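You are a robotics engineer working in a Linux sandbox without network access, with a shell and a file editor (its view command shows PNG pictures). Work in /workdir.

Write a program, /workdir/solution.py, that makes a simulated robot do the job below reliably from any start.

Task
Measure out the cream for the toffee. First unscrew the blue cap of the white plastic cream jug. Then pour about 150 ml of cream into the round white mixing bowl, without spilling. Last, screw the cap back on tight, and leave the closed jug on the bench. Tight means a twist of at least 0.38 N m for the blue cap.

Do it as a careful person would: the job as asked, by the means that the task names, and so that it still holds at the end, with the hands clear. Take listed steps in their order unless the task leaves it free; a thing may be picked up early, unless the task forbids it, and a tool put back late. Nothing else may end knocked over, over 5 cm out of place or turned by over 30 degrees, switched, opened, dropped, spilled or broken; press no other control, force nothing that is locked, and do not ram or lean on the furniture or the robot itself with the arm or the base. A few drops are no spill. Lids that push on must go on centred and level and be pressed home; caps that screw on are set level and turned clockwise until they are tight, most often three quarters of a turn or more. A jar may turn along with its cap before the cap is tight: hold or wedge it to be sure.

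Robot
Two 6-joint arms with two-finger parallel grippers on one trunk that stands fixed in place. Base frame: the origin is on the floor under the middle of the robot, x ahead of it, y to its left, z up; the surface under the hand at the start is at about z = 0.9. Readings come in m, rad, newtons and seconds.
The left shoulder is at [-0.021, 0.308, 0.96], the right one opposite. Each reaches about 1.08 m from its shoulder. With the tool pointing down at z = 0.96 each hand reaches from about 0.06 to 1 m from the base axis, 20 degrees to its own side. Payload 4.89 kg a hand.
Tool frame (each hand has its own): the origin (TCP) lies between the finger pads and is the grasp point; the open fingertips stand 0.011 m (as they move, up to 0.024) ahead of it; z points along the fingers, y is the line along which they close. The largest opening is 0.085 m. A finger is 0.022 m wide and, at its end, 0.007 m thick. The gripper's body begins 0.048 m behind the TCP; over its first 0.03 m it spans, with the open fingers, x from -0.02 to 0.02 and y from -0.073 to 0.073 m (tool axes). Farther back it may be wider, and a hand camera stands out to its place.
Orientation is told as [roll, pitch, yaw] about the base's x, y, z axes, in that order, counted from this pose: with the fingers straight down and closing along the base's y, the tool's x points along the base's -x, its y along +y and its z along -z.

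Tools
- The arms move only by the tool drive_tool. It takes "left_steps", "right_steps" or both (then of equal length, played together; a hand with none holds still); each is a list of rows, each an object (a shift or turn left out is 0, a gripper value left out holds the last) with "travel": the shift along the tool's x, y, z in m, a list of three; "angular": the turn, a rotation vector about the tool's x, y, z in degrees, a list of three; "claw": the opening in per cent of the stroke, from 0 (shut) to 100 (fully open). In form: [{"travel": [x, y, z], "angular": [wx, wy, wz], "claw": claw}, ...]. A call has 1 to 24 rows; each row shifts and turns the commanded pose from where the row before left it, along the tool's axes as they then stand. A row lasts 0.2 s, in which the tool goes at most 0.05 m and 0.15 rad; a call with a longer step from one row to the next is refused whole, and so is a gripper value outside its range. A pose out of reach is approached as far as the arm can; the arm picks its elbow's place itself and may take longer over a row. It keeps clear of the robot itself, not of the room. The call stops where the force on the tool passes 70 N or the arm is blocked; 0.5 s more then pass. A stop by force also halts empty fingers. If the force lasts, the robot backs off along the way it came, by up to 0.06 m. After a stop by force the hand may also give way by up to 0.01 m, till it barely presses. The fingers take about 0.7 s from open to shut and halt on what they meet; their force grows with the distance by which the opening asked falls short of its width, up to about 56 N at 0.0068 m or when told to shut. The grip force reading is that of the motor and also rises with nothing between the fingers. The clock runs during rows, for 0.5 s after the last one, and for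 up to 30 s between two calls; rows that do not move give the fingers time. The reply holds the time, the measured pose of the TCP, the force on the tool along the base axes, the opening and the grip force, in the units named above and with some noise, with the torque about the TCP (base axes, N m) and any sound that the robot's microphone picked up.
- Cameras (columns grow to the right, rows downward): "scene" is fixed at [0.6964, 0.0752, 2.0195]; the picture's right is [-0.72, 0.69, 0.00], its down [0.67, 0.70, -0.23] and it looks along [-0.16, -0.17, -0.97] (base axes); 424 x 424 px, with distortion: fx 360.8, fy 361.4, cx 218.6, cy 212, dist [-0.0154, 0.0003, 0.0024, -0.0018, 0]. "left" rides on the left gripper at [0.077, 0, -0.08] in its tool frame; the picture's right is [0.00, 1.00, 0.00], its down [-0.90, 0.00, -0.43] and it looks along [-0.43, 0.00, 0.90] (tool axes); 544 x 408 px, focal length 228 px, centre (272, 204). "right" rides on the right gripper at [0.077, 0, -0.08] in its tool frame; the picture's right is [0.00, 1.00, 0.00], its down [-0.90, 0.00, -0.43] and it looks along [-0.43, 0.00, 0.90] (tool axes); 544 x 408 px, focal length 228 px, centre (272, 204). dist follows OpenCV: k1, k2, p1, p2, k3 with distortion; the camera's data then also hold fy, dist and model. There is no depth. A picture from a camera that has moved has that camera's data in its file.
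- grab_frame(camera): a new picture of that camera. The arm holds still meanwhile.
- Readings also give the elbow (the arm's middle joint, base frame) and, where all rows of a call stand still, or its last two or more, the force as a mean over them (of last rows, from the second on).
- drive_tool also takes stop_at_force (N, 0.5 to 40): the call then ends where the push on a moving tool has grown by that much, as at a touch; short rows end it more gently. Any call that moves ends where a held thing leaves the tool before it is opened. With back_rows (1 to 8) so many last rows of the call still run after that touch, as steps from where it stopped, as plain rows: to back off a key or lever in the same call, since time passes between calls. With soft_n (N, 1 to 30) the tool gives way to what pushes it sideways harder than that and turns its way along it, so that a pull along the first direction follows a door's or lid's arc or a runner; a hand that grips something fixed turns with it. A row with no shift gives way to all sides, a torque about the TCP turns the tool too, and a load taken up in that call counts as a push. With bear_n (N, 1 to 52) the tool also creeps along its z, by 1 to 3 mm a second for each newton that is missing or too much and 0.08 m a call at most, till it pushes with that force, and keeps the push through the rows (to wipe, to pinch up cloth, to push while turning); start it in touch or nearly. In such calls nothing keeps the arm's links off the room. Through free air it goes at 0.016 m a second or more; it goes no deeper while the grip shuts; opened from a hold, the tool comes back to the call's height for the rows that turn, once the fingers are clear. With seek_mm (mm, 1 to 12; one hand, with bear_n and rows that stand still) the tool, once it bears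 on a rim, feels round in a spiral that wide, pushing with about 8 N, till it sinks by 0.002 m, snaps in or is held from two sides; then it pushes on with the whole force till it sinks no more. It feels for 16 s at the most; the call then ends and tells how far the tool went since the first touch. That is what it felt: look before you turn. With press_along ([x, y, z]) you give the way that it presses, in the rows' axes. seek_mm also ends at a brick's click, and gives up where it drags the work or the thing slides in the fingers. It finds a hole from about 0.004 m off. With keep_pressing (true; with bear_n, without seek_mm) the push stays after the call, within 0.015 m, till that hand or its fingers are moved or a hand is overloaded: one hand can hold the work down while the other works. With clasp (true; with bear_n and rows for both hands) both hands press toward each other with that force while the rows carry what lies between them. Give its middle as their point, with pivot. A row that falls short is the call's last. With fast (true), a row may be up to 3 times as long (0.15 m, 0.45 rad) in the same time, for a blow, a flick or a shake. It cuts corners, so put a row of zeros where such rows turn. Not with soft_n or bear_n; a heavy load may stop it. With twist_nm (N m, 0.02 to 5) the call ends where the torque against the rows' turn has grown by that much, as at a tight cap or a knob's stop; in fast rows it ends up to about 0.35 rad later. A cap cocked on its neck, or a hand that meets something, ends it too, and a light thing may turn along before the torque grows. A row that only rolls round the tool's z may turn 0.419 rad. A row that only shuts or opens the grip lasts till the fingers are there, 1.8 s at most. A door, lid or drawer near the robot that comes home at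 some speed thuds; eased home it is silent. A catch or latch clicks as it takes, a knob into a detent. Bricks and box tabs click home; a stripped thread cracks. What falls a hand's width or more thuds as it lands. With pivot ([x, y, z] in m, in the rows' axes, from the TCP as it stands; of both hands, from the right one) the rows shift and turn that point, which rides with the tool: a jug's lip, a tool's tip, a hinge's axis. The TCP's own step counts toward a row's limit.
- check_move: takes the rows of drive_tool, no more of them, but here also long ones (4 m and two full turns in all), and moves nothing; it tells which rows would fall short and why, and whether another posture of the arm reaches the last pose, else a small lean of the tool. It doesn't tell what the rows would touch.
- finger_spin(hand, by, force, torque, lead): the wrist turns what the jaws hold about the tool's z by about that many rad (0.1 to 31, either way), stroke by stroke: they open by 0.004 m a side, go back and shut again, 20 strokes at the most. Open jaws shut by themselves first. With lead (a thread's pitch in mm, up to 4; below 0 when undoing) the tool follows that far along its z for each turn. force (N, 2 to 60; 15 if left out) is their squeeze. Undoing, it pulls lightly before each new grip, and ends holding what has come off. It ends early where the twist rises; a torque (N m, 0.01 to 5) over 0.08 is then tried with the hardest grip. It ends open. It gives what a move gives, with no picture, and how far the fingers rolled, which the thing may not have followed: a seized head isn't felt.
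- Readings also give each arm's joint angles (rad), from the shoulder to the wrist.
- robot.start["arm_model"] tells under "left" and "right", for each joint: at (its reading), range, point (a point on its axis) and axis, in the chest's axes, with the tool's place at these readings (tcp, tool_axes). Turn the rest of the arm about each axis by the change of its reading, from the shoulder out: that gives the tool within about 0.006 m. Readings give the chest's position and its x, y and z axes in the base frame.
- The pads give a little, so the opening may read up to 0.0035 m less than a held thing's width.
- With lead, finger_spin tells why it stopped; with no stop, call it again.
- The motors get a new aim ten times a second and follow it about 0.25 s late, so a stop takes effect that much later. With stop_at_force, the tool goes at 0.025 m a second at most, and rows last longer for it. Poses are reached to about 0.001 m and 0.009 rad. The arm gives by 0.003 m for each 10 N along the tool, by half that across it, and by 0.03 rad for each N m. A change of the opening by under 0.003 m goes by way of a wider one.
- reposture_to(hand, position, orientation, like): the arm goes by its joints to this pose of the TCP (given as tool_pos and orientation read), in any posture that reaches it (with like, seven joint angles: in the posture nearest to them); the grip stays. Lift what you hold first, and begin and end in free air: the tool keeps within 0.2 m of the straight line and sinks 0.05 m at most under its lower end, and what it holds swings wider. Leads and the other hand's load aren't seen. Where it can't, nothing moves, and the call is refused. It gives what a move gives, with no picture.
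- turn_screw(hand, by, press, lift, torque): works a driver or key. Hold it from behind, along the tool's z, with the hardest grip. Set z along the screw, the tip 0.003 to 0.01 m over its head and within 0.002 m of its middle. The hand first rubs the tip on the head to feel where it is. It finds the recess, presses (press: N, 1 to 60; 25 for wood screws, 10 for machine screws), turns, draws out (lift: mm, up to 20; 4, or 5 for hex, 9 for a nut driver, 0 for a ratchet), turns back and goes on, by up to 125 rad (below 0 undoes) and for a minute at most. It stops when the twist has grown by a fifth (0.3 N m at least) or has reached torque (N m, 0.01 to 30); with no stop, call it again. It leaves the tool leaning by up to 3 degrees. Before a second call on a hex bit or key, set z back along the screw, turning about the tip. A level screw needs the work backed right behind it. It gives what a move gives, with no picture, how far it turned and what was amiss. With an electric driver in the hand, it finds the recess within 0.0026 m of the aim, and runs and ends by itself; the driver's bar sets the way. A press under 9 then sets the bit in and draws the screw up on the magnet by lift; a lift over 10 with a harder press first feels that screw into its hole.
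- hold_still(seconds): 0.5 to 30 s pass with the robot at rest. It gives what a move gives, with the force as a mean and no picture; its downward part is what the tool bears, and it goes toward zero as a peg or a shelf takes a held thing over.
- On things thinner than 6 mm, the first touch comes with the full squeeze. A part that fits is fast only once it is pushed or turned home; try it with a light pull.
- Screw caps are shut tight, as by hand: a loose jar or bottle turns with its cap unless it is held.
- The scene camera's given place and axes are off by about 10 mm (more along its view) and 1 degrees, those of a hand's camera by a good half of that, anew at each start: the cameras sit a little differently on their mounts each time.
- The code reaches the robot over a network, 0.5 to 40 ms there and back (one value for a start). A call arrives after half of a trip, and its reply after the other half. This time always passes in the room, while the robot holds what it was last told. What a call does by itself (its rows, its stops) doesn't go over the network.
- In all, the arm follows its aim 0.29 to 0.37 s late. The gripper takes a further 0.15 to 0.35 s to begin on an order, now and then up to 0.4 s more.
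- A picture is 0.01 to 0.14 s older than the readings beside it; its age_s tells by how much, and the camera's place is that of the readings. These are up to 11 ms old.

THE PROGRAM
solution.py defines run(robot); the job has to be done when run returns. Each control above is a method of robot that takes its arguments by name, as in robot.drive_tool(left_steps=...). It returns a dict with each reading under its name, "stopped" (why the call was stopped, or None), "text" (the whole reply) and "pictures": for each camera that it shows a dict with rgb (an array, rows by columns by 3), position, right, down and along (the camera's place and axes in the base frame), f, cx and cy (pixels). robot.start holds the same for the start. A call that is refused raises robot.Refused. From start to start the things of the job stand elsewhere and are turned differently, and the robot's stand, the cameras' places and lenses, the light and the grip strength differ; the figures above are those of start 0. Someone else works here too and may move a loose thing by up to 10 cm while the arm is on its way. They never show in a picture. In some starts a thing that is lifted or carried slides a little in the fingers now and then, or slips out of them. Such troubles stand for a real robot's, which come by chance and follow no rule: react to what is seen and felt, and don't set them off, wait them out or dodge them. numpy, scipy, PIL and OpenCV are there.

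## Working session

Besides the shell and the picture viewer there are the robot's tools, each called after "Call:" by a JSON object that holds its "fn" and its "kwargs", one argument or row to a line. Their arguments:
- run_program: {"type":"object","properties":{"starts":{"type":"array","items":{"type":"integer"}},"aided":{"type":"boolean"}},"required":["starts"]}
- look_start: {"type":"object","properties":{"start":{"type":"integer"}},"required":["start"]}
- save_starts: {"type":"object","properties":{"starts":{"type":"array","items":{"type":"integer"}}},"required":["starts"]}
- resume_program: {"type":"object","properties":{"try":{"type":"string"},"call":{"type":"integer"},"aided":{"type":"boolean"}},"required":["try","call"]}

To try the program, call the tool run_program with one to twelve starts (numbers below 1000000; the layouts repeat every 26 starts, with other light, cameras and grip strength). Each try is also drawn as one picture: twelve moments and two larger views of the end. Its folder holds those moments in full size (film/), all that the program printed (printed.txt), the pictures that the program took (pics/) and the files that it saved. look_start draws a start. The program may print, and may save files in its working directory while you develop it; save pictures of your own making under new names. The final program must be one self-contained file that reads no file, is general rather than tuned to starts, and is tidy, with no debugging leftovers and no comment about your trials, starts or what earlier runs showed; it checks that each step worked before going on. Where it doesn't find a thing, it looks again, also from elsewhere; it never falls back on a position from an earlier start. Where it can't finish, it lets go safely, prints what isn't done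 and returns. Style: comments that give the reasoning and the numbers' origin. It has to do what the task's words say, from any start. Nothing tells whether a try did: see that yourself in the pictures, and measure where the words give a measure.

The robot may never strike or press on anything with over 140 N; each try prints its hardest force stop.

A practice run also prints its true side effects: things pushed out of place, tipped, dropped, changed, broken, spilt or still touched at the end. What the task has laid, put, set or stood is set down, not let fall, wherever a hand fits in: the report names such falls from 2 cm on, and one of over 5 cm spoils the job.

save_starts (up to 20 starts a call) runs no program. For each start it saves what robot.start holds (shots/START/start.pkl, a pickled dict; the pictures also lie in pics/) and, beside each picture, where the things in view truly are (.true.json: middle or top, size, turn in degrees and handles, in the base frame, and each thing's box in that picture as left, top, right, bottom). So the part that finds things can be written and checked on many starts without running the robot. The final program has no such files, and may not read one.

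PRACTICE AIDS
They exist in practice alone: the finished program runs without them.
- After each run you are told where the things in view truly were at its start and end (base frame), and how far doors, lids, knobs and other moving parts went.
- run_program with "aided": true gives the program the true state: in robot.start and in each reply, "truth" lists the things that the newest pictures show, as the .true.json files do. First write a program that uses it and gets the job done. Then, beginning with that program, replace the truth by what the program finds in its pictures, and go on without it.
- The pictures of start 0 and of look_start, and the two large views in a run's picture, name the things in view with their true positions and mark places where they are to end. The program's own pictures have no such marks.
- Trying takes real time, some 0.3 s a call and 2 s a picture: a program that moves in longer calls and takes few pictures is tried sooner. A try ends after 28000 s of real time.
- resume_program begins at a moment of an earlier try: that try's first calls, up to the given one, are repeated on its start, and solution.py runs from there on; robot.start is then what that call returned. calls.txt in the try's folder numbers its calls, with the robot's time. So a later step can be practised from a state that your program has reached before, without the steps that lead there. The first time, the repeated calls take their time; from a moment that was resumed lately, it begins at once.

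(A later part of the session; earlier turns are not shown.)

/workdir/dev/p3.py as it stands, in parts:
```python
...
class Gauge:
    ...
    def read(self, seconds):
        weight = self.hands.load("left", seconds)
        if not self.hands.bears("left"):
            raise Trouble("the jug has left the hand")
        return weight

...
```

Call:
{"fn": "run_program", "kwargs": {
  "starts": [2005,2008,2017,2027,2010,2015,2021,2026]
}}

```text
start 2005: the program ran to its end; ended at 332 s after 136 calls; force stops 0; side effects: none; picture: runs/026_start2005/film.png
truly, at the start (base frame, m): cream jug middle [0.734, -0.205, 1.024], turned -163.0 degrees; white mixing bowl middle [0.642, 0.072, 1.042], turned 180.0 degrees; pin magnet middle [0.762, 0.002, 1.316], turned 0.0 degrees; bench scale power key middle [0.5, 0.141, 0.939], slid to -0.0 (shut 0.0, open 0.002); hob power key middle [0.487, 0.287, 0.964], slid to -0.0 (shut 0.0, open 0.002); bench scale tare key middle [0.5, 0.001, 0.939], slid to -0.0 (shut 0.0, open 0.002)
truly, at the end (base frame, m): cream jug middle [0.528, -0.231, 1.024], turned -26.0 degrees; white mixing bowl middle [0.642, 0.072, 1.042], turned 180.0 degrees; blue cap middle [0.519, -0.226, 1.144], turned 67.0 degrees; pin magnet middle [0.762, 0.002, 1.316], turned 0.0 degrees; hob power key middle [0.487, 0.287, 0.964], slid to -0.0 (shut 0.0, open 0.002); bench scale power key middle [0.5, 0.141, 0.939], slid to -0.0 (shut 0.0, open 0.002); butter piece middle [0.619, 0.351, 1.059], turned -168.0 degrees; hob plus key middle [0.487, 0.335, 0.964], slid to -0.0 (shut 0.0, open 0.002); bench scale tare key middle [0.5, 0.001, 0.939], slid to -0.0 (shut 0.0, open 0.002); butter piece middle [0.68, 0.345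, 1.063], turned -162.0 degrees; round cake tin middle [0.434, -0.712, 1.183], turned -140.0 degrees; hob minus key middle [0.487, 0.373, 0.964], slid to -0.0 (shut 0.0, open 0.002); butter piece middle [0.61, 0.438, 1.066], turned 180.0 degrees; bench scale middle [0.603, 0.072, 0.939], turned -90.0 degrees; butter piece middle [0.672, 0.403, 1.058], turned -166.0 degrees
truly, parts that move: bench scale power key slides from 0 (shut) to 2 (open) mm: -0 at the start, -0 to -0 on the way, -0 at the end; hob power key slides from 0 (shut) to 2 (open) mm: -0 at the start, -0 to -0 on the way, -0 at the end; bench scale tare key slides from 0 (shut) to 2 (open) mm: -0 at the start, -0 to -0 on the way, -0 at the end; hob plus key slides from 0 (shut) to 2 (open) mm: -0 at the start, -0 to -0 on the way, -0 at the end; hob minus key slides from 0 (shut) to 2 (open) mm: -0 at the start, -0 to -0 on the way, -0 at the end
.5255] lag 9.148 10.329
[197] weigh 2 58.022 est 60.579 6.284 surplus [15.8345 41.797 ] lag 9.182 10.329
[200] weigh 2 57.925 est 64.700 6.163 surplus [ 9.2612 32.3912] lag 9.099 10.328
[203] weigh 2 65.981 est 72.553 6.506 surplus [10.4211 32.0764] lag 8.899 10.327
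[206] weigh 2 93.598 est 89.091 6.315 surplus [16.77   38.5246] lag 9.336 10.328
[209] weigh 2 67.938 est 85.190 6.328 surplus [ 5.8101 21.8491] lag 8.505 10.326
[212] weigh 2 92.403 est 96.912 6.260 surplus [14.5467 32.8798] lag 8.579 10.326
[216] weigh 2 100.581 est 106.484 6.447 surplus [13.3787 33.0885] lag 8.784 10.327
[219] weigh 2 121.987 est 121.393 6.509 surplus [14.9357 35.5693] lag 8.787 10.327
[222] weigh 2 141.315 est 134.440 6.313 surplus [11.8399 32.1691] lag 8.570 10.326
[224] weigh 2 141.321 est 141.024 5.849 surplus [ 8.0926 26.2568] lag 8.641 10.326
[227] weigh 2 152.567 est 148.367 5.780 surplus [ 6.5257 23.491 ] lag 9.006 10.327
[243] weigh 15 147.457 est 147.719 3.275 surplus [-206.6646 -188.149 ] lag 8.944 10.327
[254] set_down 8.902 [-1.7431  2.0112  0.    ]
[258]   STOP drive_tool stopped in row 12 (left hand): the force on the tool changed by as much as was asked; the commanded pose now l 
[264] check_jug [ 0.5207 -0.23    0.9   ] [ 0.5197 -0.2265  0.9   ] -26.000 0.686 was [ 0.5207 -0.23    0.9   ] -25.000
[267] check_jug [ 0.5197 -0.2265  0.9   ] [ 0.5192 -0.227   0.9   ] -26.000 0.663 was [ 0.5197 -0.2265  0.9   ] -26.000
[275] check_jug [ 0.5192 -0.227   0.9   ] [ 0.5197 -0.226   0.9   ] -26.000 0.581 was [ 0.5192 -0.227   0.9   ] -26.000
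[275] measure_cap [ 0.5194 -0.2288  1.2195] [-0.0324 -0.0364  0.    ] 0.007
[280]   STOP drive_tool stopped in row 17 (right hand): the force on the tool changed by as much as was asked; the commanded pose now  
[280] touch [-0.0008  0.0001 -0.0021]
[283] spot_cap [(array([ 0.5195, -0.225 ,  1.1441]), np.float64(0.02))]
[283] check_jug [ 0.5195 -0.225   1.1441] [ 0.521  -0.2235  0.9   ] -29.000 0.581 was [ 0.5197 -0.226   0.9   ] -26.000
[283] measure_cap [ 0.5194 -0.2254  1.1449] [0. 0. 0.] 0.021
[283] HIGH 3.344
[316]   STOP finger_spin the twist at the wrist rose to the torque asked for 4.538
[322] spot_cap [(array([ 0.5184, -0.2255,  1.1438]), np.float64(0.018))]
[322] check_jug [ 0.5184 -0.2255  1.1438] [ 0.5194 -0.2245  0.9   ] -28.000 0.618 was [ 0.5195 -0.225   0.9   ] -29.000
[322] measure_cap [ 0.5186 -0.2247  1.1417] [0. 0. 0.] 0.015
[322] HIGH 0.178
Poured 148 ml of cream, by weight.
[332] END real 1579.306 cpu 13.243

start 2008: the program ran to its end; ended at 332 s after 129 calls; force stops 0; side effects: none; picture: runs/026_start2008/film.png
truly, at the start (base frame, m): cream jug middle [0.65, -0.118, 1.024], turned 159.0 degrees; white mixing bowl middle [0.592, 0.122, 1.042], turned 180.0 degrees; pin magnet middle [0.712, 0.052, 1.316], turned 0.0 degrees; blue cap middle [0.66, -0.122, 1.144], turned 159.0 degrees; bench scale power key middle [0.45, 0.191, 0.939], slid to -0.0 (shut 0.0, open 0.002); bench scale tare key middle [0.45, 0.051, 0.939], slid to -0.0 (shut 0.0, open 0.002); hob power key middle [0.437, 0.337, 0.964], slid to -0.0 (shut 0.0, open 0.002)
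truly, at the end (base frame, m): cream jug middle [0.476, -0.182, 1.024], turned -27.0 degrees; white mixing bowl middle [0.592, 0.122, 1.042], turned 180.0 degrees; blue cap middle [0.466, -0.177, 1.144], turned -112.0 degrees; pin magnet middle [0.712, 0.052, 1.316], turned 0.0 degrees; hob power key middle [0.437, 0.337, 0.964], slid to -0.0 (shut 0.0, open 0.002); butter piece middle [0.569, 0.401, 1.059], turned -168.0 degrees; bench scale power key middle [0.45, 0.191, 0.939], slid to -0.0 (shut 0.0, open 0.002); hob plus key middle [0.437, 0.385, 0.964], slid to -0.0 (shut 0.0, open 0.002); bench scale tare key middle [0.45, 0.051, 0.939], slid to -0.0 (shut 0.0, open 0.002); butter piece middle [0.63, 0.395, 1.063], turned -162.0 degrees; hob minus key middle [0.437, 0.423, 0.964], slid to -0.0 (shut 0.0, open 0.002); round cake tin middle [0.384, -0.662, 1.183], turned -140.0 degrees; butter piece middle [0.56, 0.488, 1.066], turned 180.0 degrees; bench scale middle [0.553, 0.122, 0.939], turned -90.0 degrees; butter piece middle [0.622, 0.453, 1.058], turned -166.0 degrees
truly, parts that move: bench scale power key slides from 0 (shut) to 2 (open) mm: -0 at the start, -0 to -0 on the way, -0 at the end; bench scale tare key slides from 0 (shut) to 2 (open) mm: -0 at the start, -0 to -0 on the way, -0 at the end; hob power key slides from 0 (shut) to 2 (open) mm: -0 at the start, -0 to -0 on the way, -0 at the end; hob plus key slides from 0 (shut) to 2 (open) mm: -0 at the start, -0 to -0 on the way, -0 at the end; hob minus key slides from 0 (shut) to 2 (open) mm: -0 at the start, -0 to -0 on the way, -0 at the end
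3 est 72.166 7.001 surplus [18.2082 40.5459] lag 8.427 10.332
[168] weigh 2 65.360 est 74.580 6.232 surplus [ 9.3436 27.5689] lag 8.134 10.331
[172] weigh 2 101.125 est 94.922 6.341 surplus [17.761  38.4166] lag 8.471 10.332
[174] weigh 2 111.373 est 106.797 6.239 surplus [14.074  33.9446] lag 8.688 10.333
[178] weigh 2 110.310 est 116.126 6.249 surplus [12.5117 30.988 ] lag 8.661 10.332
[181] weigh 2 116.397 est 123.426 6.463 surplus [11.0069 27.7965] lag 8.504 10.332
[184] weigh 2 120.484 est 125.761 6.211 surplus [ 6.0609 18.8875] lag 8.257 10.332
[187] weigh 2 123.589 est 130.866 6.410 surplus [ 7.5524 19.9877] lag 7.988 10.332
[190] weigh 2 142.897 est 138.665 6.075 surplus [ 6.7119 18.5572] lag 8.384 10.332
[192] weigh 2 145.931 est 143.786 5.718 surplus [ 5.1838 15.9991] lag 8.605 10.332
[195] weigh 2 145.925 est 146.504 5.463 surplus [ 3.4463 12.4562] lag 8.641 10.332
[211] weigh 15 162.419 est 158.590 3.678 surplus [-203.7231 -185.5979] lag 10.517 10.333
[223] set_down 8.788 [-2.0375  1.2225  0.    ]
[227]   STOP drive_tool stopped in row 14 (left hand): the force on the tool changed by as much as was asked; the commanded pose now l 
[234] check_jug [ 0.4697 -0.1747  0.9   ] [ 0.4657 -0.1762  0.9   ] -24.000 0.669 was [ 0.4697 -0.1747  0.9   ] -21.000
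[238] check_jug [ 0.4657 -0.1762  0.9   ] [ 0.4662 -0.1762  0.9   ] -25.000 0.668 was [ 0.4657 -0.1762  0.9   ] -24.000
[249] check_jug [ 0.4662 -0.1762  0.9   ] [ 0.4667 -0.1762  0.9   ] -25.000 0.584 was [ 0.4662 -0.1762  0.9   ] -25.000
[249] measure_cap [ 0.4685 -0.1761  1.217 ] [-0.0035 -0.0091  0.    ] 0.007
[255]   STOP drive_tool stopped in row 12 (right hand): the force on the tool changed by as much as was asked; the commanded pose now  
[255] touch [0.0011 0.001  0.0064]
[273] seek [ 0.     -0.0005 -0.002 ]
[278] spot_cap [(array([ 0.4673, -0.1753,  1.1441]), np.float64(0.017))]
[278] check_jug [ 0.4673 -0.1753  1.1441] [ 0.4673 -0.1738  0.9   ] -26.000 0.596 was [ 0.4667 -0.1762  0.9   ] -25.000
[278] measure_cap [ 0.4671 -0.1757  1.1451] [0. 0. 0.] 0.015
[278] HIGH 3.499
[314]   STOP finger_spin the twist at the wrist rose to the torque asked for 4.346
[320] spot_cap [(array([ 0.4652, -0.1763,  1.1438]), np.float64(0.016))]
[320] check_jug [ 0.4652 -0.1763  1.1438] [ 0.4652 -0.1733  0.9   ] -28.000 0.576 was [ 0.4673 -0.1753  0.9   ] -26.000
[320] measure_cap [ 0.4655 -0.1757  1.1422] [0. 0. 0.] 0.014
[320] HIGH 0.614
Poured 159 ml of cream, by weight.
[332] END real 1575.204 cpu 13.657

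start 2017: the program ran to its end; ended at 304 s after 128 calls; force stops 0; side effects: none; picture: runs/026_start2017/film.png
truly, at the start (base frame, m): cream jug middle [0.783, -0.128, 1.024], turned -66.0 degrees; white mixing bowl middle [0.692, 0.172, 1.042], turned 180.0 degrees; bench scale tare key middle [0.55, 0.101, 0.939], slid to -0.0 (shut 0.0, open 0.002); pin magnet middle [0.812, 0.102, 1.316], turned 0.0 degrees
truly, at the end (base frame, m): cream jug middle [0.577, -0.132, 1.024], turned -28.0 degrees; white mixing bowl middle [0.692, 0.172, 1.042], turned 180.0 degrees; blue cap middle [0.567, -0.127, 1.144], turned -131.0 degrees; pin magnet middle [0.812, 0.102, 1.316], turned 0.0 degrees; hob power key middle [0.537, 0.387, 0.964], slid to -0.0 (shut 0.0, open 0.002); bench scale power key middle [0.55, 0.241, 0.939], slid to -0.0 (shut 0.0, open 0.002); butter piece middle [0.669, 0.451, 1.059], turned -168.0 degrees; hob plus key middle [0.537, 0.435, 0.964], slid to -0.0 (shut 0.0, open 0.002); bench scale tare key middle [0.55, 0.101, 0.939], slid to -0.0 (shut 0.0, open 0.002); butter piece middle [0.73, 0.445, 1.063], turned -162.0 degrees; hob minus key middle [0.537, 0.473, 0.964], slid to -0.0 (shut 0.0, open 0.002); butter piece middle [0.66, 0.538, 1.066], turned 180.0 degrees; round cake tin middle [0.484, -0.612, 1.183], turned -140.0 degrees; bench scale middle [0.653, 0.172, 0.939], turned -90.0 degrees; butter piece middle [0.722, 0.503, 1.058], turned -166.0 degrees
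truly, parts that move: bench scale tare key slides from 0 (shut) to 2 (open) mm: -0 at the start, -0 to -0 on the way, -0 at the end; bench scale power key slides from 0 (shut) to 2 (open) mm: -0 at the start, -0 to -0 on the way, -0 at the end; hob power key slides from 0 (shut) to 2 (open) mm: -0 at the start, -0 to -0 on the way, -0 at the end; hob plus key slides from 0 (shut) to 2 (open) mm: -0 at the start, -0 to -0 on the way, -0 at the end; hob minus key slides from 0 (shut) to 2 (open) mm: -0 at the start, -0 to -0 on the way, -0 at the end
631] lag 8.674 10.323
[162] weigh 2 11.051 est 3.408 7.220 surplus [-291.866    -4.8204] lag 8.678 10.318
[166] weigh 2 21.024 est 20.841 14.289 surplus [10.7877 50.2803] lag 9.243 10.316
[168] weigh 2 65.284 est 57.842 8.128 surplus [23.3722 54.3812] lag 8.330 10.320
[171] weigh 2 66.346 est 68.376 6.597 surplus [15.754  43.2203] lag 8.421 10.321
[173] weigh 2 76.577 est 77.059 6.230 surplus [11.741  35.1061] lag 8.682 10.321
[177] weigh 2 92.974 est 91.212 6.198 surplus [15.4199 37.5299] lag 9.237 10.322
[179] weigh 2 98.091 est 98.573 5.970 surplus [11.902  31.4276] lag 9.496 10.322
[183] weigh 2 92.988 est 103.558 6.374 surplus [10.9076 26.5247] lag 8.739 10.322
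[186] weigh 2 86.861 est 102.859 6.853 surplus [ 6.9837 19.4241] lag 7.796 10.322
[190] weigh 2 81.784 est 93.542 6.802 surplus [-101.3965   -4.0059] lag 8.274 10.322
[193] weigh 2 140.933 est 139.437 8.159 surplus [34.3479 49.4708] lag 6.667 10.323
[210] weigh 15 152.356 est 149.726 3.120 surplus [-178.188  -158.9712] lag 5.719 10.325
[221] set_down 8.885 [-6.7173 -5.3738  0.    ]
[224]   STOP drive_tool stopped in row 7 (left hand): the force on the tool changed by as much as was asked; the commanded pose now li 
[230] check_jug [ 0.5646 -0.1292  0.9   ] [ 0.5681 -0.1277  0.9   ] -28.000 0.701 was [ 0.5646 -0.1292  0.9   ] -25.000
[234] check_jug [ 0.5681 -0.1277  0.9   ] [ 0.5681 -0.1277  0.9   ] -27.000 0.668 was [ 0.5681 -0.1277  0.9   ] -28.000
[243] check_jug [ 0.5681 -0.1277  0.9   ] [ 0.5691 -0.1272  0.9   ] -27.000 0.594 was [ 0.5681 -0.1277  0.9   ] -27.000
[243] measure_cap [ 0.5633 -0.1317  1.2205] [-0.0177 -0.0227  0.    ] 0.006
[251]   STOP drive_tool stopped in row 16 (right hand): the force on the tool changed by as much as was asked; the commanded pose now  
[251] touch [-0.0004 -0.0005 -0.0015]
[254] spot_cap [(array([ 0.5696, -0.1263,  1.1443]), np.float64(0.02))]
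[254] check_jug [ 0.5696 -0.1263  1.1443] [ 0.5691 -0.1278  0.9   ] -25.000 0.563 was [ 0.5691 -0.1272  0.9   ] -27.000
[254] measure_cap [ 0.5692 -0.1273  1.1467] [0. 0. 0.] 0.015
[254] HIGH 2.874
[288]   STOP finger_spin the twist at the wrist rose to the torque asked for 4.294
[294] spot_cap [(array([ 0.5686, -0.1274,  1.1439]), np.float64(0.01))]
[294] check_jug [ 0.5686 -0.1274  1.1439] [ 0.5691 -0.1259  0.9   ] -29.000 0.624 was [ 0.5696 -0.1263  0.9   ] -25.000
[294] measure_cap [ 0.5687 -0.1273  1.1436] [0. 0. 0.] 0.009
[294] HIGH -0.203
Poured 150 ml of cream, by weight.
[304] END real 1148.562 cpu 11.354

start 2027: the program ran to its end; ended at 309 s after 124 calls; force stops 0; side effects: none; picture: runs/026_start2027/film.png
truly, at the start (base frame, m): cream jug middle [0.403, -0.188, 1.024], turned -106.0 degrees; white mixing bowl middle [0.592, 0.072, 1.042], turned 180.0 degrees; blue cap middle [0.406, -0.177, 1.144], turned -106.0 degrees; pin magnet middle [0.712, 0.002, 1.316], turned 0.0 degrees; bench scale tare key middle [0.45, 0.001, 0.939], slid to -0.0 (shut 0.0, open 0.002); bench scale power key middle [0.45, 0.141, 0.939], slid to -0.0 (shut 0.0, open 0.002); bench scale middle [0.553, 0.072, 0.939], turned -90.0 degrees; hob power key middle [0.437, 0.287, 0.964], slid to -0.0 (shut 0.0, open 0.002); butter piece middle [0.569, 0.351, 1.059], turned -168.0 degrees; pin magnet middle [0.712, 0.025, 1.608], turned 0.0 degrees
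truly, at the end (base frame, m): cream jug middle [0.466, -0.229, 1.024], turned -27.0 degrees; white mixing bowl middle [0.592, 0.072, 1.042], turned 180.0 degrees; blue cap middle [0.456, -0.224, 1.144], turned 65.0 degrees; pin magnet middle [0.712, 0.002, 1.316], turned 0.0 degrees; hob power key middle [0.437, 0.287, 0.964], slid to -0.0 (shut 0.0, open 0.002); bench scale power key middle [0.45, 0.141, 0.939], slid to -0.0 (shut 0.0, open 0.002); butter piece middle [0.569, 0.351, 1.059], turned -168.0 degrees; hob plus key middle [0.437, 0.335, 0.964], slid to -0.0 (shut 0.0, open 0.002); bench scale tare key middle [0.45, 0.001, 0.939], slid to -0.0 (shut 0.0, open 0.002); hob minus key middle [0.437, 0.373, 0.964], slid to -0.0 (shut 0.0, open 0.002); butter piece middle [0.63, 0.345, 1.063], turned -162.0 degrees; butter piece middle [0.56, 0.438, 1.066], turned 180.0 degrees; round cake tin middle [0.384, -0.712, 1.183], turned -140.0 degrees; bench scale middle [0.553, 0.072, 0.939], turned -90.0 degrees; butter piece middle [0.622, 0.403, 1.058], turned -166.0 degrees
truly, parts that move: bench scale tare key slides from 0 (shut) to 2 (open) mm: -0 at the start, -0 to -0 on the way, -0 at the end; bench scale power key slides from 0 (shut) to 2 (open) mm: -0 at the start, -0 to -0 on the way, -0 at the end; hob power key slides from 0 (shut) to 2 (open) mm: -0 at the start, -0 to -0 on the way, -0 at the end; hob plus key slides from 0 (shut) to 2 (open) mm: -0 at the start, -0 to -0 on the way, -0 at the end; hob minus key slides from 0 (shut) to 2 (open) mm: -0 at the start, -0 to -0 on the way, -0 at the end
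lag 9.069 10.336
[171] weigh 2 73.076 est 68.031 6.339 surplus [14.6947 38.0777] lag 9.231 10.337
[173] weigh 2 84.403 est 78.791 6.103 surplus [14.3789 33.3691] lag 9.756 10.338
[177] weigh 2 63.831 est 80.068 6.387 surplus [ 7.9042 24.5383] lag 8.535 10.336
[180] weigh 2 76.970 est 86.396 7.210 surplus [11.5874 26.3243] lag 8.090 10.335
[183] weigh 2 94.282 est 99.236 7.062 surplus [15.9585 31.6368] lag 8.089 10.335
[187] weigh 2 100.326 est 108.238 6.929 surplus [14.2092 29.9631] lag 8.203 10.334
[190] weigh 2 136.056 est 129.967 6.833 surplus [19.1954 36.3257] lag 7.910 10.335
[193] weigh 2 135.029 est 137.629 6.208 surplus [12.154  28.0725] lag 7.971 10.335
[195] weigh 2 155.426 est 148.487 6.230 surplus [ 9.9124 25.7495] lag 8.203 10.335
[212] weigh 15 156.497 est 154.461 3.571 surplus [-200.2778 -180.3534] lag 8.543 10.335
[223] set_down 8.838 [-2.8364  0.8104  0.    ]
[227]   STOP drive_tool stopped in row 14 (left hand): the force on the tool changed by as much as was asked; the commanded pose now l 
[234] check_jug [ 0.4583 -0.2211  0.9   ] [ 0.4548 -0.2261  0.9   ] -24.000 0.668 was [ 0.4583 -0.2211  0.9   ] -24.000
[238] check_jug [ 0.4548 -0.2261  0.9   ] [ 0.4553 -0.2246  0.9   ] -26.000 0.659 was [ 0.4548 -0.2261  0.9   ] -24.000
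[246] check_jug [ 0.4553 -0.2246  0.9   ] [ 0.4553 -0.2251  0.9   ] -26.000 0.563 was [ 0.4553 -0.2246  0.9   ] -26.000
[246] measure_cap [ 0.4596 -0.2206  1.2199] [-0.0075 -0.0095  0.    ] 0.005
[252]   STOP drive_tool stopped in row 12 (right hand): the force on the tool changed by as much as was asked; the commanded pose now  
[252] touch [0.0002 0.0006 0.006 ]
[256]   STOP drive_tool stopped in row 3 (right hand): it sank and bears again, or is held from two sides; the commanded pose is now t 
[256] seek [ 0.0022  0.001  -0.0024]
[259] spot_cap [(array([ 0.4563, -0.224 ,  1.1442]), np.float64(0.016))]
[259] check_jug [ 0.4563 -0.224   1.1442] [ 0.4548 -0.226   0.9   ] -24.000 0.619 was [ 0.4553 -0.2251  0.9   ] -26.000
[259] measure_cap [ 0.4561 -0.2247  1.1456] [0. 0. 0.] 0.014
[259] HIGH 2.694
[293]   STOP finger_spin the twist at the wrist rose to the torque asked for 4.485
[298] spot_cap [(array([ 0.4548, -0.2247,  1.1439]), np.float64(0.012))]
[298] check_jug [ 0.4548 -0.2247  1.1439] [ 0.4538 -0.2252  0.9   ] -25.000 0.627 was [ 0.4563 -0.224   0.9   ] -24.000
[298] measure_cap [ 0.4549 -0.2244  1.143 ] [0. 0. 0.] 0.012
[298] HIGH 0.036
Poured 154 ml of cream, by weight.
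[309] END real 1444.665 cpu 13.450

start 2010: the program ran to its end; ended at 319 s after 138 calls; force stops 0; side effects: none; picture: runs/026_start2010/film.png
truly, at the start (base frame, m): cream jug middle [0.544, -0.076, 1.024], turned 21.0 degrees; white mixing bowl middle [0.642, 0.122, 1.042], turned 180.0 degrees; blue cap middle [0.534, -0.08, 1.144], turned 21.0 degrees; pin magnet middle [0.762, 0.052, 1.316], turned 0.0 degrees; bench scale tare key middle [0.5, 0.051, 0.939], slid to -0.0 (shut 0.0, open 0.002); bench scale power key middle [0.5, 0.191, 0.939], slid to -0.0 (shut 0.0, open 0.002); hob power key middle [0.487, 0.337, 0.964], slid to -0.0 (shut 0.0, open 0.002)
truly, at the end (base frame, m): cream jug middle [0.527, -0.183, 1.024], turned -30.0 degrees; white mixing bowl middle [0.642, 0.122, 1.042], turned 180.0 degrees; blue cap middle [0.518, -0.178, 1.144], turned -120.0 degrees; pin magnet middle [0.762, 0.052, 1.316], turned 0.0 degrees; hob power key middle [0.487, 0.337, 0.964], slid to -0.0 (shut 0.0, open 0.002); bench scale power key middle [0.5, 0.191, 0.939], slid to -0.0 (shut 0.0, open 0.002); butter piece middle [0.619, 0.401, 1.059], turned -168.0 degrees; hob plus key middle [0.487, 0.385, 0.964], slid to -0.0 (shut 0.0, open 0.002); bench scale tare key middle [0.5, 0.051, 0.939], slid to -0.0 (shut 0.0, open 0.002); butter piece middle [0.68, 0.395, 1.063], turned -162.0 degrees; round cake tin middle [0.434, -0.662, 1.183], turned -140.0 degrees; hob minus key middle [0.487, 0.423, 0.964], slid to -0.0 (shut 0.0, open 0.002); butter piece middle [0.61, 0.488, 1.066], turned 180.0 degrees; bench scale middle [0.603, 0.122, 0.939], turned -90.0 degrees; butter piece middle [0.672, 0.453, 1.058],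 turned -166.0 degrees
truly, parts that move: bench scale tare key slides from 0 (shut) to 2 (open) mm: -0 at the start, -0 to -0 on the way, -0 at the end; bench scale power key slides from 0 (shut) to 2 (open) mm: -0 at the start, -0 to -0 on the way, -0 at the end; hob power key slides from 0 (shut) to 2 (open) mm: -0 at the start, -0 to -0 on the way, -0 at the end; hob plus key slides from 0 (shut) to 2 (open) mm: -0 at the start, -0 to -0 on the way, -0 at the end; hob minus key slides from 0 (shut) to 2 (open) mm: -0 at the start, -0 to -0 on the way, -0 at the end
664 10.362
[176] weigh 2 94.978 est 99.342 6.310 surplus [16.4981 33.1914] lag 9.684 10.362
[180] weigh 2 110.263 est 111.768 6.437 surplus [17.4656 35.041 ] lag 9.823 10.362
[183] weigh 2 109.264 est 117.626 6.481 surplus [13.6949 31.4206] lag 9.891 10.362
[187] weigh 2 129.652 est 129.282 6.410 surplus [15.2173 33.0665] lag 10.069 10.362
[189] weigh 2 118.471 est 128.706 6.159 surplus [ 7.6017 21.7629] lag 9.835 10.362
[192] weigh 2 146.984 est 138.399 6.226 surplus [ 9.1645 23.929 ] lag 10.571 10.362
[194] weigh 2 144.923 est 143.239 5.583 surplus [ 7.4296 20.5458] lag 10.846 10.362
[197] weigh 2 133.742 est 142.440 5.336 surplus [ 3.4178 13.8298] lag 10.199 10.362
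[199] weigh 2 128.684 est 139.768 5.229 surplus [0.2333 7.1166] lag 9.174 10.362
[203] weigh 2 139.909 est 143.377 5.635 surplus [ 3.9074 13.6992] lag 9.011 10.363
[205] weigh 2 148.074 est 146.799 5.720 surplus [ 3.2736 11.3682] lag 9.125 10.363
[222] weigh 15 148.090 est 147.813 3.295 surplus [-210.4465 -196.6862] lag 9.245 10.363
[233] set_down 8.912 [-1.7411  1.6072  0.    ]
[238]   STOP drive_tool stopped in row 12 (left hand): the force on the tool changed by as much as was asked; the commanded pose now l 
[243] check_jug [ 0.5206 -0.1805  0.9   ] [ 0.5171 -0.1785  0.9   ] -28.000 0.629 was [ 0.5206 -0.1805  0.9   ] -30.000
[246] check_jug [ 0.5171 -0.1785  0.9   ] [ 0.5176 -0.179   0.9   ] -27.000 0.633 was [ 0.5171 -0.1785  0.9   ] -28.000
[256] check_jug [ 0.5176 -0.179   0.9   ] [ 0.5181 -0.1785  0.9   ] -30.000 0.587 was [ 0.5176 -0.179   0.9   ] -27.000
[256] measure_cap [ 0.5213 -0.1815  1.2186] [-0.0214  0.0088  0.    ] 0.007
[262]   STOP drive_tool stopped in row 16 (right hand): the force on the tool changed by as much as was asked; the commanded pose now  
[262] touch [ 0.0011 -0.0009 -0.0012]
[265] spot_cap [(array([ 0.5186, -0.1787,  1.1442]), np.float64(0.019))]
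[265] check_jug [ 0.5186 -0.1787  1.1442] [ 0.5176 -0.1797  0.9   ] -28.000 0.612 was [ 0.5181 -0.1785  0.9   ] -30.000
[265] measure_cap [ 0.5183 -0.1794  1.1462] [0. 0. 0.] 0.016
[265] HIGH 2.961
[302]   STOP finger_spin the twist at the wrist rose to the torque asked for 4.363
[308] spot_cap [(array([ 0.5162, -0.1783,  1.1439]), np.float64(0.014))]
[308] check_jug [ 0.5162 -0.1783  1.1439] [ 0.5157 -0.1778  0.9   ] -30.000 0.585 was [ 0.5186 -0.1787  0.9   ] -28.000
[308] measure_cap [ 0.5163 -0.178   1.1433] [0. 0. 0.] 0.015
[308] HIGH 0.041
Poured 148 ml of cream, by weight.
[319] END real 1462.543 cpu 11.477

start 2015: the program ran to its end; ended at 319 s after 141 calls; force stops 0; side effects: none; picture: runs/026_start2015/film.png
truly, at the start (base frame, m): cream jug middle [0.677, -0.298, 1.024], turned 39.0 degrees; white mixing bowl middle [0.692, 0.122, 1.042], turned 180.0 degrees; blue cap middle [0.669, -0.305, 1.144], turned 39.0 degrees; pin magnet middle [0.812, 0.052, 1.316], turned 0.0 degrees; bench scale tare key middle [0.55, 0.051, 0.939], slid to -0.0 (shut 0.0, open 0.002)
truly, at the end (base frame, m): cream jug middle [0.579, -0.173, 1.024], turned -20.0 degrees; white mixing bowl middle [0.692, 0.122, 1.042], turned 180.0 degrees; blue cap middle [0.569, -0.17, 1.144], turned -111.0 degrees; pin magnet middle [0.812, 0.052, 1.316], turned 0.0 degrees; hob power key middle [0.537, 0.337, 0.964], slid to -0.0 (shut 0.0, open 0.002); bench scale power key middle [0.55, 0.191, 0.939], slid to -0.0 (shut 0.0, open 0.002); butter piece middle [0.669, 0.401, 1.059], turned -168.0 degrees; hob plus key middle [0.537, 0.385, 0.964], slid to -0.0 (shut 0.0, open 0.002); bench scale tare key middle [0.55, 0.051, 0.939], slid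 to -0.0 (shut 0.0, open 0.002); butter piece middle [0.73, 0.395, 1.063], turned -162.0 degrees; hob minus key middle [0.537, 0.423, 0.964], slid to -0.0 (shut 0.0, open 0.002); butter piece middle [0.66, 0.488, 1.066], turned 180.0 degrees; round cake tin middle [0.484, -0.662, 1.183], turned -140.0 degrees; bench scale middle [0.653, 0.122, 0.939], turned -90.0 degrees; butter piece middle [0.722, 0.453, 1.058], turned -166.0 degrees
truly, parts that move: bench scale tare key slides from 0 (shut) to 2 (open) mm: -0 at the start, -0 to -0 on the way, -0 at the end; bench scale power key slides from 0 (shut) to 2 (open) mm: -0 at the start, -0 to -0 on the way, -0 at the end; hob power key slides from 0 (shut) to 2 (open) mm: -0 at the start, -0 to -0 on the way, -0 at the end; hob plus key slides from 0 (shut) to 2 (open) mm: -0 at the start, -0 to -0 on the way, -0 at the end; hob minus key slides from 0 (shut) to 2 (open) mm: -0 at the start, -0 to -0 on the way, -0 at the end
 lag 8.344 10.361
[181] weigh 2 55.415 est 54.588 7.374 surplus [22.0501 44.0232] lag 7.418 10.364
[183] weigh 2 43.104 est 55.672 6.589 surplus [11.3808 31.9771] lag 7.733 10.363
[186] weigh 2 77.816 est 74.319 6.539 surplus [14.8455 34.3574] lag 7.740 10.363
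[190] weigh 2 68.618 est 79.595 6.756 surplus [ 9.3933 26.3031] lag 7.506 10.363
[193] weigh 2 103.325 est 100.137 6.711 surplus [17.4695 36.6477] lag 7.750 10.364
[196] weigh 2 105.350 est 110.828 6.686 surplus [12.4793 30.9418] lag 7.858 10.363
[200] weigh 2 114.515 est 121.026 6.709 surplus [12.464  29.9386] lag 7.858 10.363
[202] weigh 2 132.846 est 130.515 6.343 surplus [ 9.3764 26.8814] lag 8.212 10.363
[205] weigh 2 126.717 est 132.446 5.972 surplus [ 5.0583 17.271 ] lag 7.833 10.363
[208] weigh 2 143.024 est 141.818 6.118 surplus [ 7.7153 20.6785] lag 8.146 10.363
[211] weigh 2 147.101 est 146.798 6.012 surplus [ 5.4303 16.7086] lag 8.327 10.363
[227] weigh 15 147.111 est 146.994 3.335 surplus [-207.997  -191.9449] lag 8.347 10.363
[239] set_down 8.977 [-3.7229 -1.1967  0.    ]
[242]   STOP drive_tool stopped in row 9 (left hand): the force on the tool changed by as much as was asked; the commanded pose now li 
[248] check_jug [ 0.5663 -0.1741  0.9   ] [ 0.5688 -0.1706  0.9   ] -20.000 0.640 was [ 0.5663 -0.1741  0.9   ] -21.000
[251] check_jug [ 0.5688 -0.1706  0.9   ] [ 0.5688 -0.1706  0.9   ] -20.000 0.650 was [ 0.5688 -0.1706  0.9   ] -20.000
[259] check_jug [ 0.5688 -0.1706  0.9   ] [ 0.5693 -0.1701  0.9   ] -20.000 0.581 was [ 0.5688 -0.1706  0.9   ] -20.000
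[259] measure_cap [ 0.5653 -0.1754  1.2181] [-0.0215  0.0018  0.    ] 0.007
[267]   STOP drive_tool stopped in row 18 (right hand): the force on the tool changed by as much as was asked; the commanded pose now  
[267] touch [-0.0004 -0.0005 -0.0023]
[270] spot_cap [(array([ 0.5693, -0.1696,  1.1441]), np.float64(0.012))]
[270] check_jug [ 0.5693 -0.1696  1.1441] [ 0.5688 -0.1701  0.9   ] -19.000 0.630 was [ 0.5693 -0.1701  0.9   ] -20.000
[270] measure_cap [ 0.5692 -0.1696  1.1444] [0. 0. 0.] 0.013
[270] HIGH 2.906
[303]   STOP finger_spin the twist at the wrist rose to the torque asked for 4.346
[308] spot_cap [(array([ 0.5681, -0.1707,  1.1437]), np.float64(0.022))]
[308] check_jug [ 0.5681 -0.1707  1.1437] [ 0.5681 -0.1697  0.9   ] -19.000 0.624 was [ 0.5693 -0.1696  0.9   ] -19.000
[308] measure_cap [ 0.5691 -0.1695  1.1411] [0. 0. 0.] 0.014
[308] HIGH -0.411
Poured 147 ml of cream, by weight.
[319] END real 1502.387 cpu 12.389

start 2021: the program ran to its end; ended at 303 s after 129 calls; force stops 0; side effects: none; picture: runs/026_start2021/film.png
truly, at the start (base frame, m): cream jug middle [0.447, -0.295, 1.024], turned 1.0 degrees; white mixing bowl middle [0.642, 0.122, 1.042], turned 180.0 degrees; blue cap middle [0.436, -0.295, 1.144], turned 1.0 degrees; pin magnet middle [0.762, 0.052, 1.316], turned 0.0 degrees; round cake tin middle [0.434, -0.662, 1.183], turned -140.0 degrees; bench scale tare key middle [0.5, 0.051, 0.939], slid to -0.0 (shut 0.0, open 0.002); bench scale power key middle [0.5, 0.191, 0.939], slid to -0.0 (shut 0.0, open 0.002)
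truly, at the end (base frame, m): cream jug middle [0.516, -0.18, 1.024], turned -31.0 degrees; white mixing bowl middle [0.642, 0.122, 1.042], turned 180.0 degrees; blue cap middle [0.506, -0.175, 1.144], turned -120.0 degrees; pin magnet middle [0.762, 0.052, 1.316], turned 0.0 degrees; hob power key middle [0.487, 0.337, 0.964], slid to -0.0 (shut 0.0, open 0.002); bench scale power key middle [0.5, 0.191, 0.939], slid to -0.0 (shut 0.0, open 0.002); butter piece middle [0.619, 0.401, 1.059], turned -168.0 degrees; hob plus key middle [0.487, 0.385, 0.964], slid to -0.0 (shut 0.0, open 0.002); bench scale tare key middle [0.5, 0.051, 0.939], slid to -0.0 (shut 0.0, open 0.002); hob minus key middle [0.487, 0.423, 0.964], slid to -0.0 (shut 0.0, open 0.002); butter piece middle [0.68, 0.395, 1.063], turned -162.0 degrees; round cake tin middle [0.434, -0.662, 1.183], turned -140.0 degrees; butter piece middle [0.61, 0.488, 1.066], turned 180.0 degrees; bench scale middle [0.603, 0.122, 0.939], turned -90.0 degrees; butter piece middle [0.672, 0.453, 1.058], turned -166.0 degrees
truly, parts that move: bench scale tare key slides from 0 (shut) to 2 (open) mm: -0 at the start, -0 to -0 on the way, -0 at the end; bench scale power key slides from 0 (shut) to 2 (open) mm: -0 at the start, -0 to -0 on the way, -0 at the end; hob power key slides from 0 (shut) to 2 (open) mm: -0 at the start, -0 to -0 on the way, -0 at the end; hob plus key slides from 0 (shut) to 2 (open) mm: -0 at the start, -0 to -0 on the way, -0 at the end; hob minus key slides from 0 (shut) to 2 (open) mm: -0 at the start, -0 to -0 on the way, -0 at the end
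 ] lag 7.472 10.355
[161] weigh 2 62.643 est 68.151 6.441 surplus [13.6153 34.4704] lag 7.465 10.355
[164] weigh 2 64.445 est 74.604 6.913 surplus [ 8.9227 26.3253] lag 6.955 10.352
[168] weigh 2 87.962 est 90.267 6.888 surplus [14.7455 32.0953] lag 7.130 10.353
[171] weigh 2 87.794 est 97.502 7.219 surplus [10.331  25.7006] lag 6.855 10.351
[174] weigh 2 75.268 est 92.055 7.994 surplus [-5.6983 14.0079] lag 6.207 10.348
[178] weigh 2 95.681 est 101.681 10.664 surplus [ 6.1377 23.5068] lag 6.233 10.349
[181] weigh 2 117.022 est 122.809 7.354 surplus [16.1218 30.2615] lag 6.235 10.348
[184] weigh 2 111.049 est 122.139 6.964 surplus [ 7.197  19.1213] lag 6.377 10.349
[187] weigh 2 129.421 est 133.780 6.609 surplus [10.8799 23.7006] lag 6.393 10.350
[189] weigh 2 143.736 est 142.190 6.148 surplus [ 7.0335 18.1551] lag 6.450 10.350
[192] weigh 2 158.140 est 151.646 6.091 surplus [ 5.7207 16.0298] lag 6.771 10.351
[209] weigh 15 157.257 est 155.978 3.246 surplus [-205.612  -190.1745] lag 7.170 10.353
[220] set_down 8.582 [-2.7816  2.9207  0.    ]
[224]   STOP drive_tool stopped in row 11 (left hand): the force on the tool changed by as much as was asked; the commanded pose now l 
[230] check_jug [ 0.5123 -0.174   0.9   ] [ 0.5053 -0.174   0.9   ] -29.000 0.661 was [ 0.5123 -0.174   0.9   ] -30.000
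[234] check_jug [ 0.5053 -0.174   0.9   ] [ 0.5053 -0.1745  0.9   ] -29.000 0.663 was [ 0.5053 -0.174   0.9   ] -29.000
[242] check_jug [ 0.5053 -0.1745  0.9   ] [ 0.5063 -0.1735  0.9   ] -30.000 0.594 was [ 0.5053 -0.1745  0.9   ] -29.000
[242] measure_cap [ 0.5095 -0.1741  1.2171] [-0.0023 -0.0055  0.    ] 0.007
[249]   STOP drive_tool stopped in row 17 (right hand): the force on the tool changed by as much as was asked; the commanded pose now  
[249] touch [ 0.001  -0.0018 -0.0021]
[253] spot_cap [(array([ 0.5065, -0.1732,  1.1441]), np.float64(0.016))]
[253] check_jug [ 0.5065 -0.1732  1.1441] [ 0.5065 -0.1717  0.9   ] -32.000 0.633 was [ 0.5063 -0.1735  0.9   ] -30.000
[253] measure_cap [ 0.5064 -0.1736  1.1446] [0. 0. 0.] 0.015
[253] HIGH 2.588
[286]   STOP finger_spin the twist at the wrist rose to the torque asked for 4.363
[292] spot_cap [(array([ 0.5048, -0.174 ,  1.1437]), np.float64(0.021))]
[292] check_jug [ 0.5048 -0.174   1.1437] [ 0.5048 -0.1715  0.9   ] -31.000 0.589 was [ 0.5065 -0.1732  0.9   ] -32.000
[292] measure_cap [ 0.5052 -0.1731  1.1417] [0. 0. 0.] 0.017
[292] HIGH -0.396
Poured 156 ml of cream, by weight.
[302] END real 1378.808 cpu 11.046

start 2026: the program ran to its end; ended at 331 s after 137 calls; force stops 0; side effects: none; picture: runs/026_start2026/film.png
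truly, at the start (base frame, m): cream jug middle [0.648, -0.333, 1.024], turned 105.0 degrees; white mixing bowl middle [0.692, 0.072, 1.042], turned 180.0 degrees; blue cap middle [0.651, -0.343, 1.144], turned 105.0 degrees; pin magnet middle [0.812, 0.002, 1.316], turned 0.0 degrees
truly, at the end (base frame, m): cream jug middle [0.573, -0.229, 1.024], turned -26.0 degrees; white mixing bowl middle [0.692, 0.072, 1.042], turned 180.0 degrees; blue cap middle [0.563, -0.224, 1.144], turned 51.0 degrees; pin magnet middle [0.812, 0.002, 1.316], turned 0.0 degrees; hob power key middle [0.537, 0.287, 0.964], slid to -0.0 (shut 0.0, open 0.002); bench scale power key middle [0.55, 0.141, 0.939], slid to -0.0 (shut 0.0, open 0.002); butter piece middle [0.669, 0.351, 1.059], turned -168.0 degrees; hob plus key middle [0.537, 0.335, 0.964], slid to -0.0 (shut 0.0, open 0.002); bench scale tare key middle [0.55, 0.001, 0.939], slid to -0.0 (shut 0.0, open 0.002); butter piece middle [0.73, 0.345, 1.063], turned -162.0 degrees; hob minus key middle [0.537, 0.373, 0.964], slid to -0.0 (shut 0.0, open 0.002); round cake tin middle [0.484, -0.712, 1.183], turned -140.0 degrees; butter piece middle [0.66, 0.438, 1.066], turned 180.0 degrees; bench scale middle [0.653, 0.072, 0.939], turned -90.0 degrees; butter piece middle [0.722, 0.403, 1.058], turned -166.0 degrees
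truly, parts that move: hob power key slides from 0 (shut) to 2 (open) mm: -0 at the start, -0 to -0 on the way, -0 at the end; bench scale power key slides from 0 (shut) to 2 (open) mm: -0 at the start, -0 to -0 on the way, -0 at the end; hob plus key slides from 0 (shut) to 2 (open) mm: -0 at the start, -0 to -0 on the way, -0 at the end; hob minus key slides from 0 (shut) to 2 (open) mm: -0 at the start, -0 to -0 on the way, -0 at the end; bench scale tare key slides from 0 (shut) to 2 (open) mm: -0 at the start, -0 to -0 on the way, -0 at the end
99] lag 8.678 10.332
[196] weigh 2 26.292 est 20.558 12.614 surplus [18.5671 45.0492] lag 8.110 10.328
[199] weigh 2 57.261 est 52.966 8.993 surplus [20.5782 45.4838] lag 7.407 10.332
[201] weigh 2 61.461 est 63.291 6.875 surplus [12.0484 33.4221] lag 7.237 10.333
[205] weigh 2 96.038 est 87.643 7.643 surplus [17.5731 38.8391] lag 7.564 10.332
[207] weigh 2 77.869 est 88.483 6.107 surplus [ 7.774  23.5315] lag 7.044 10.334
[210] weigh 2 99.268 est 102.865 6.249 surplus [14.9573 30.9827] lag 7.098 10.334
[214] weigh 2 95.227 est 108.384 6.807 surplus [10.0934 24.1671] lag 6.815 10.334
[217] weigh 2 113.566 est 120.759 6.810 surplus [14.053  28.2962] lag 6.791 10.334
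[220] weigh 2 154.372 est 145.414 7.382 surplus [15.8978 32.7815] lag 6.817 10.334
[237] weigh 15 150.375 est 149.316 3.471 surplus [-195.3972 -176.479 ] lag 6.714 10.335
[248] set_down 8.872 [-2.4216 -0.4036  0.    ]
[252]   STOP drive_tool stopped in row 13 (left hand): the force on the tool changed by as much as was asked; the commanded pose now l 
[258] check_jug [ 0.566  -0.2277  0.9   ] [ 0.5655 -0.2252  0.9   ] -25.000 0.649 was [ 0.566  -0.2277  0.9   ] -24.000
[260] check_jug [ 0.5655 -0.2252  0.9   ] [ 0.5655 -0.2257  0.9   ] -25.000 0.649 was [ 0.5655 -0.2252  0.9   ] -25.000
[267] check_jug [ 0.5655 -0.2257  0.9   ] [ 0.5675 -0.2227  0.9   ] -27.000 0.589 was [ 0.5655 -0.2257  0.9   ] -25.000
[267] measure_cap [ 0.566  -0.2282  1.2203] [ 0.0085 -0.0153  0.    ] 0.005
[274]   STOP drive_tool stopped in row 13 (right hand): the force on the tool changed by as much as was asked; the commanded pose now  
[274] touch [0.     0.0005 0.0055]
[278]   STOP drive_tool stopped in row 3 (right hand): it sank and bears again, or is held from two sides; the commanded pose is now t 
[278] seek [-0.0011 -0.0025 -0.0028]
[282] spot_cap [(array([ 0.567 , -0.224 ,  1.1442]), np.float64(0.013))]
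[282] check_jug [ 0.567  -0.224   1.1442] [ 0.5675 -0.2225  0.9   ] -27.000 0.538 was [ 0.5675 -0.2227  0.9   ] -27.000
[282] measure_cap [ 0.5667 -0.2244  1.1452] [0. 0. 0.] 0.010
[282] HIGH 3.503
[315]   STOP finger_spin the twist at the wrist rose to the torque asked for 4.503
[320] spot_cap [(array([ 0.5645, -0.2241,  1.1438]), np.float64(0.014))]
[320] check_jug [ 0.5645 -0.2241  1.1438] [ 0.5655 -0.2216  0.9   ] -26.000 0.525 was [ 0.567 -0.224  0.9  ] -27.000
[320] measure_cap [ 0.5647 -0.2236  1.1423] [0. 0. 0.] 0.011
[320] HIGH 0.590
Poured 149 ml of cream, by weight.
[331] END real 1358.300 cpu 11.183
```

```bash
cd /workdir; cat > dev/rep.py <<'E'
import sys,glob,re,cv2,numpy as np
runs=sorted(glob.glob(f'/workdir/runs/{sys.argv[1]}_start*')); ims=[]
for r in runs:
    T=open(r+'/printed.txt').read().split('\n')
    print(r.split('/')[-1],[l[:110] for l in T if l and not l.startswith('[')],[l.split('set_down')[1] for l in T if 'set_down' in l])
    f=sorted(glob.glob(r+'/film/*.png'))[-1]; im=cv2.imread(f); im=cv2.resize(im,(400,400),interpolation=cv2.INTER_AREA)
    cv2.putText(im,r.split('start')[-1],(4,20),0,0.7,(0,0,255),2); ims.append(im)
ims+=[ims[0]*0]*(-len(ims)%4)
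cv2.imwrite('/workdir/dev/m.png',np.vstack([np.hstack(ims[i:i+4]) for i in range(0,len(ims),4)]))
E
python3 dev/rep.py 026; grep -l "heard" runs/02[56]*/trace.txt; grep -h -o "heard[^]]*" runs/02[56]*/trace.txt | sort | uniq -c
```

```text
026_start2005 ['Poured 148 ml of cream, by weight.'] [' 10.375 [-0.2876  0.8629  0.    ]', ' 10.390 [-0.359   0.2154  0.    ]', ' 8.902 [-1.7431  2.0112  0.    ]']
026_start2008 ['Poured 159 ml of cream, by weight.'] [' 10.370 [-0.0719  0.3597  0.    ]', ' 8.788 [-2.0375  1.2225  0.    ]']
026_start2010 ['Poured 148 ml of cream, by weight.'] [' 10.270 [0.0726 0.2179 0.    ]', ' 8.912 [-1.7411  1.6072  0.    ]']
026_start2015 ['Poured 147 ml of cream, by weight.'] [' 10.442 [-0.5715  0.5715  0.    ]', ' 8.977 [-3.7229 -1.1967  0.    ]']
026_start2017 ['Poured 150 ml of cream, by weight.'] [' 10.412 [0.1433 1.5046 0.    ]', ' 8.885 [-6.7173 -5.3738  0.    ]']
026_start2021 ['Poured 156 ml of cream, by weight.'] [' 10.345 [0.1442 0.0721 0.    ]', ' 8.582 [-2.7816  2.9207  0.    ]']
026_start2026 ['Poured 149 ml of cream, by weight.'] [' 10.393 [0.2871 0.1436 0.    ]', ' 10.395 [ 0.7895 -0.2153  0.    ]', ' 8.872 [-2.4216 -0.4036  0.    ]']
026_start2027 ['Poured 154 ml of cream, by weight.'] [' 10.402 [-0.6455 -0.0717  0.    ]', ' 8.838 [-2.8364  0.8104  0.    ]']
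```

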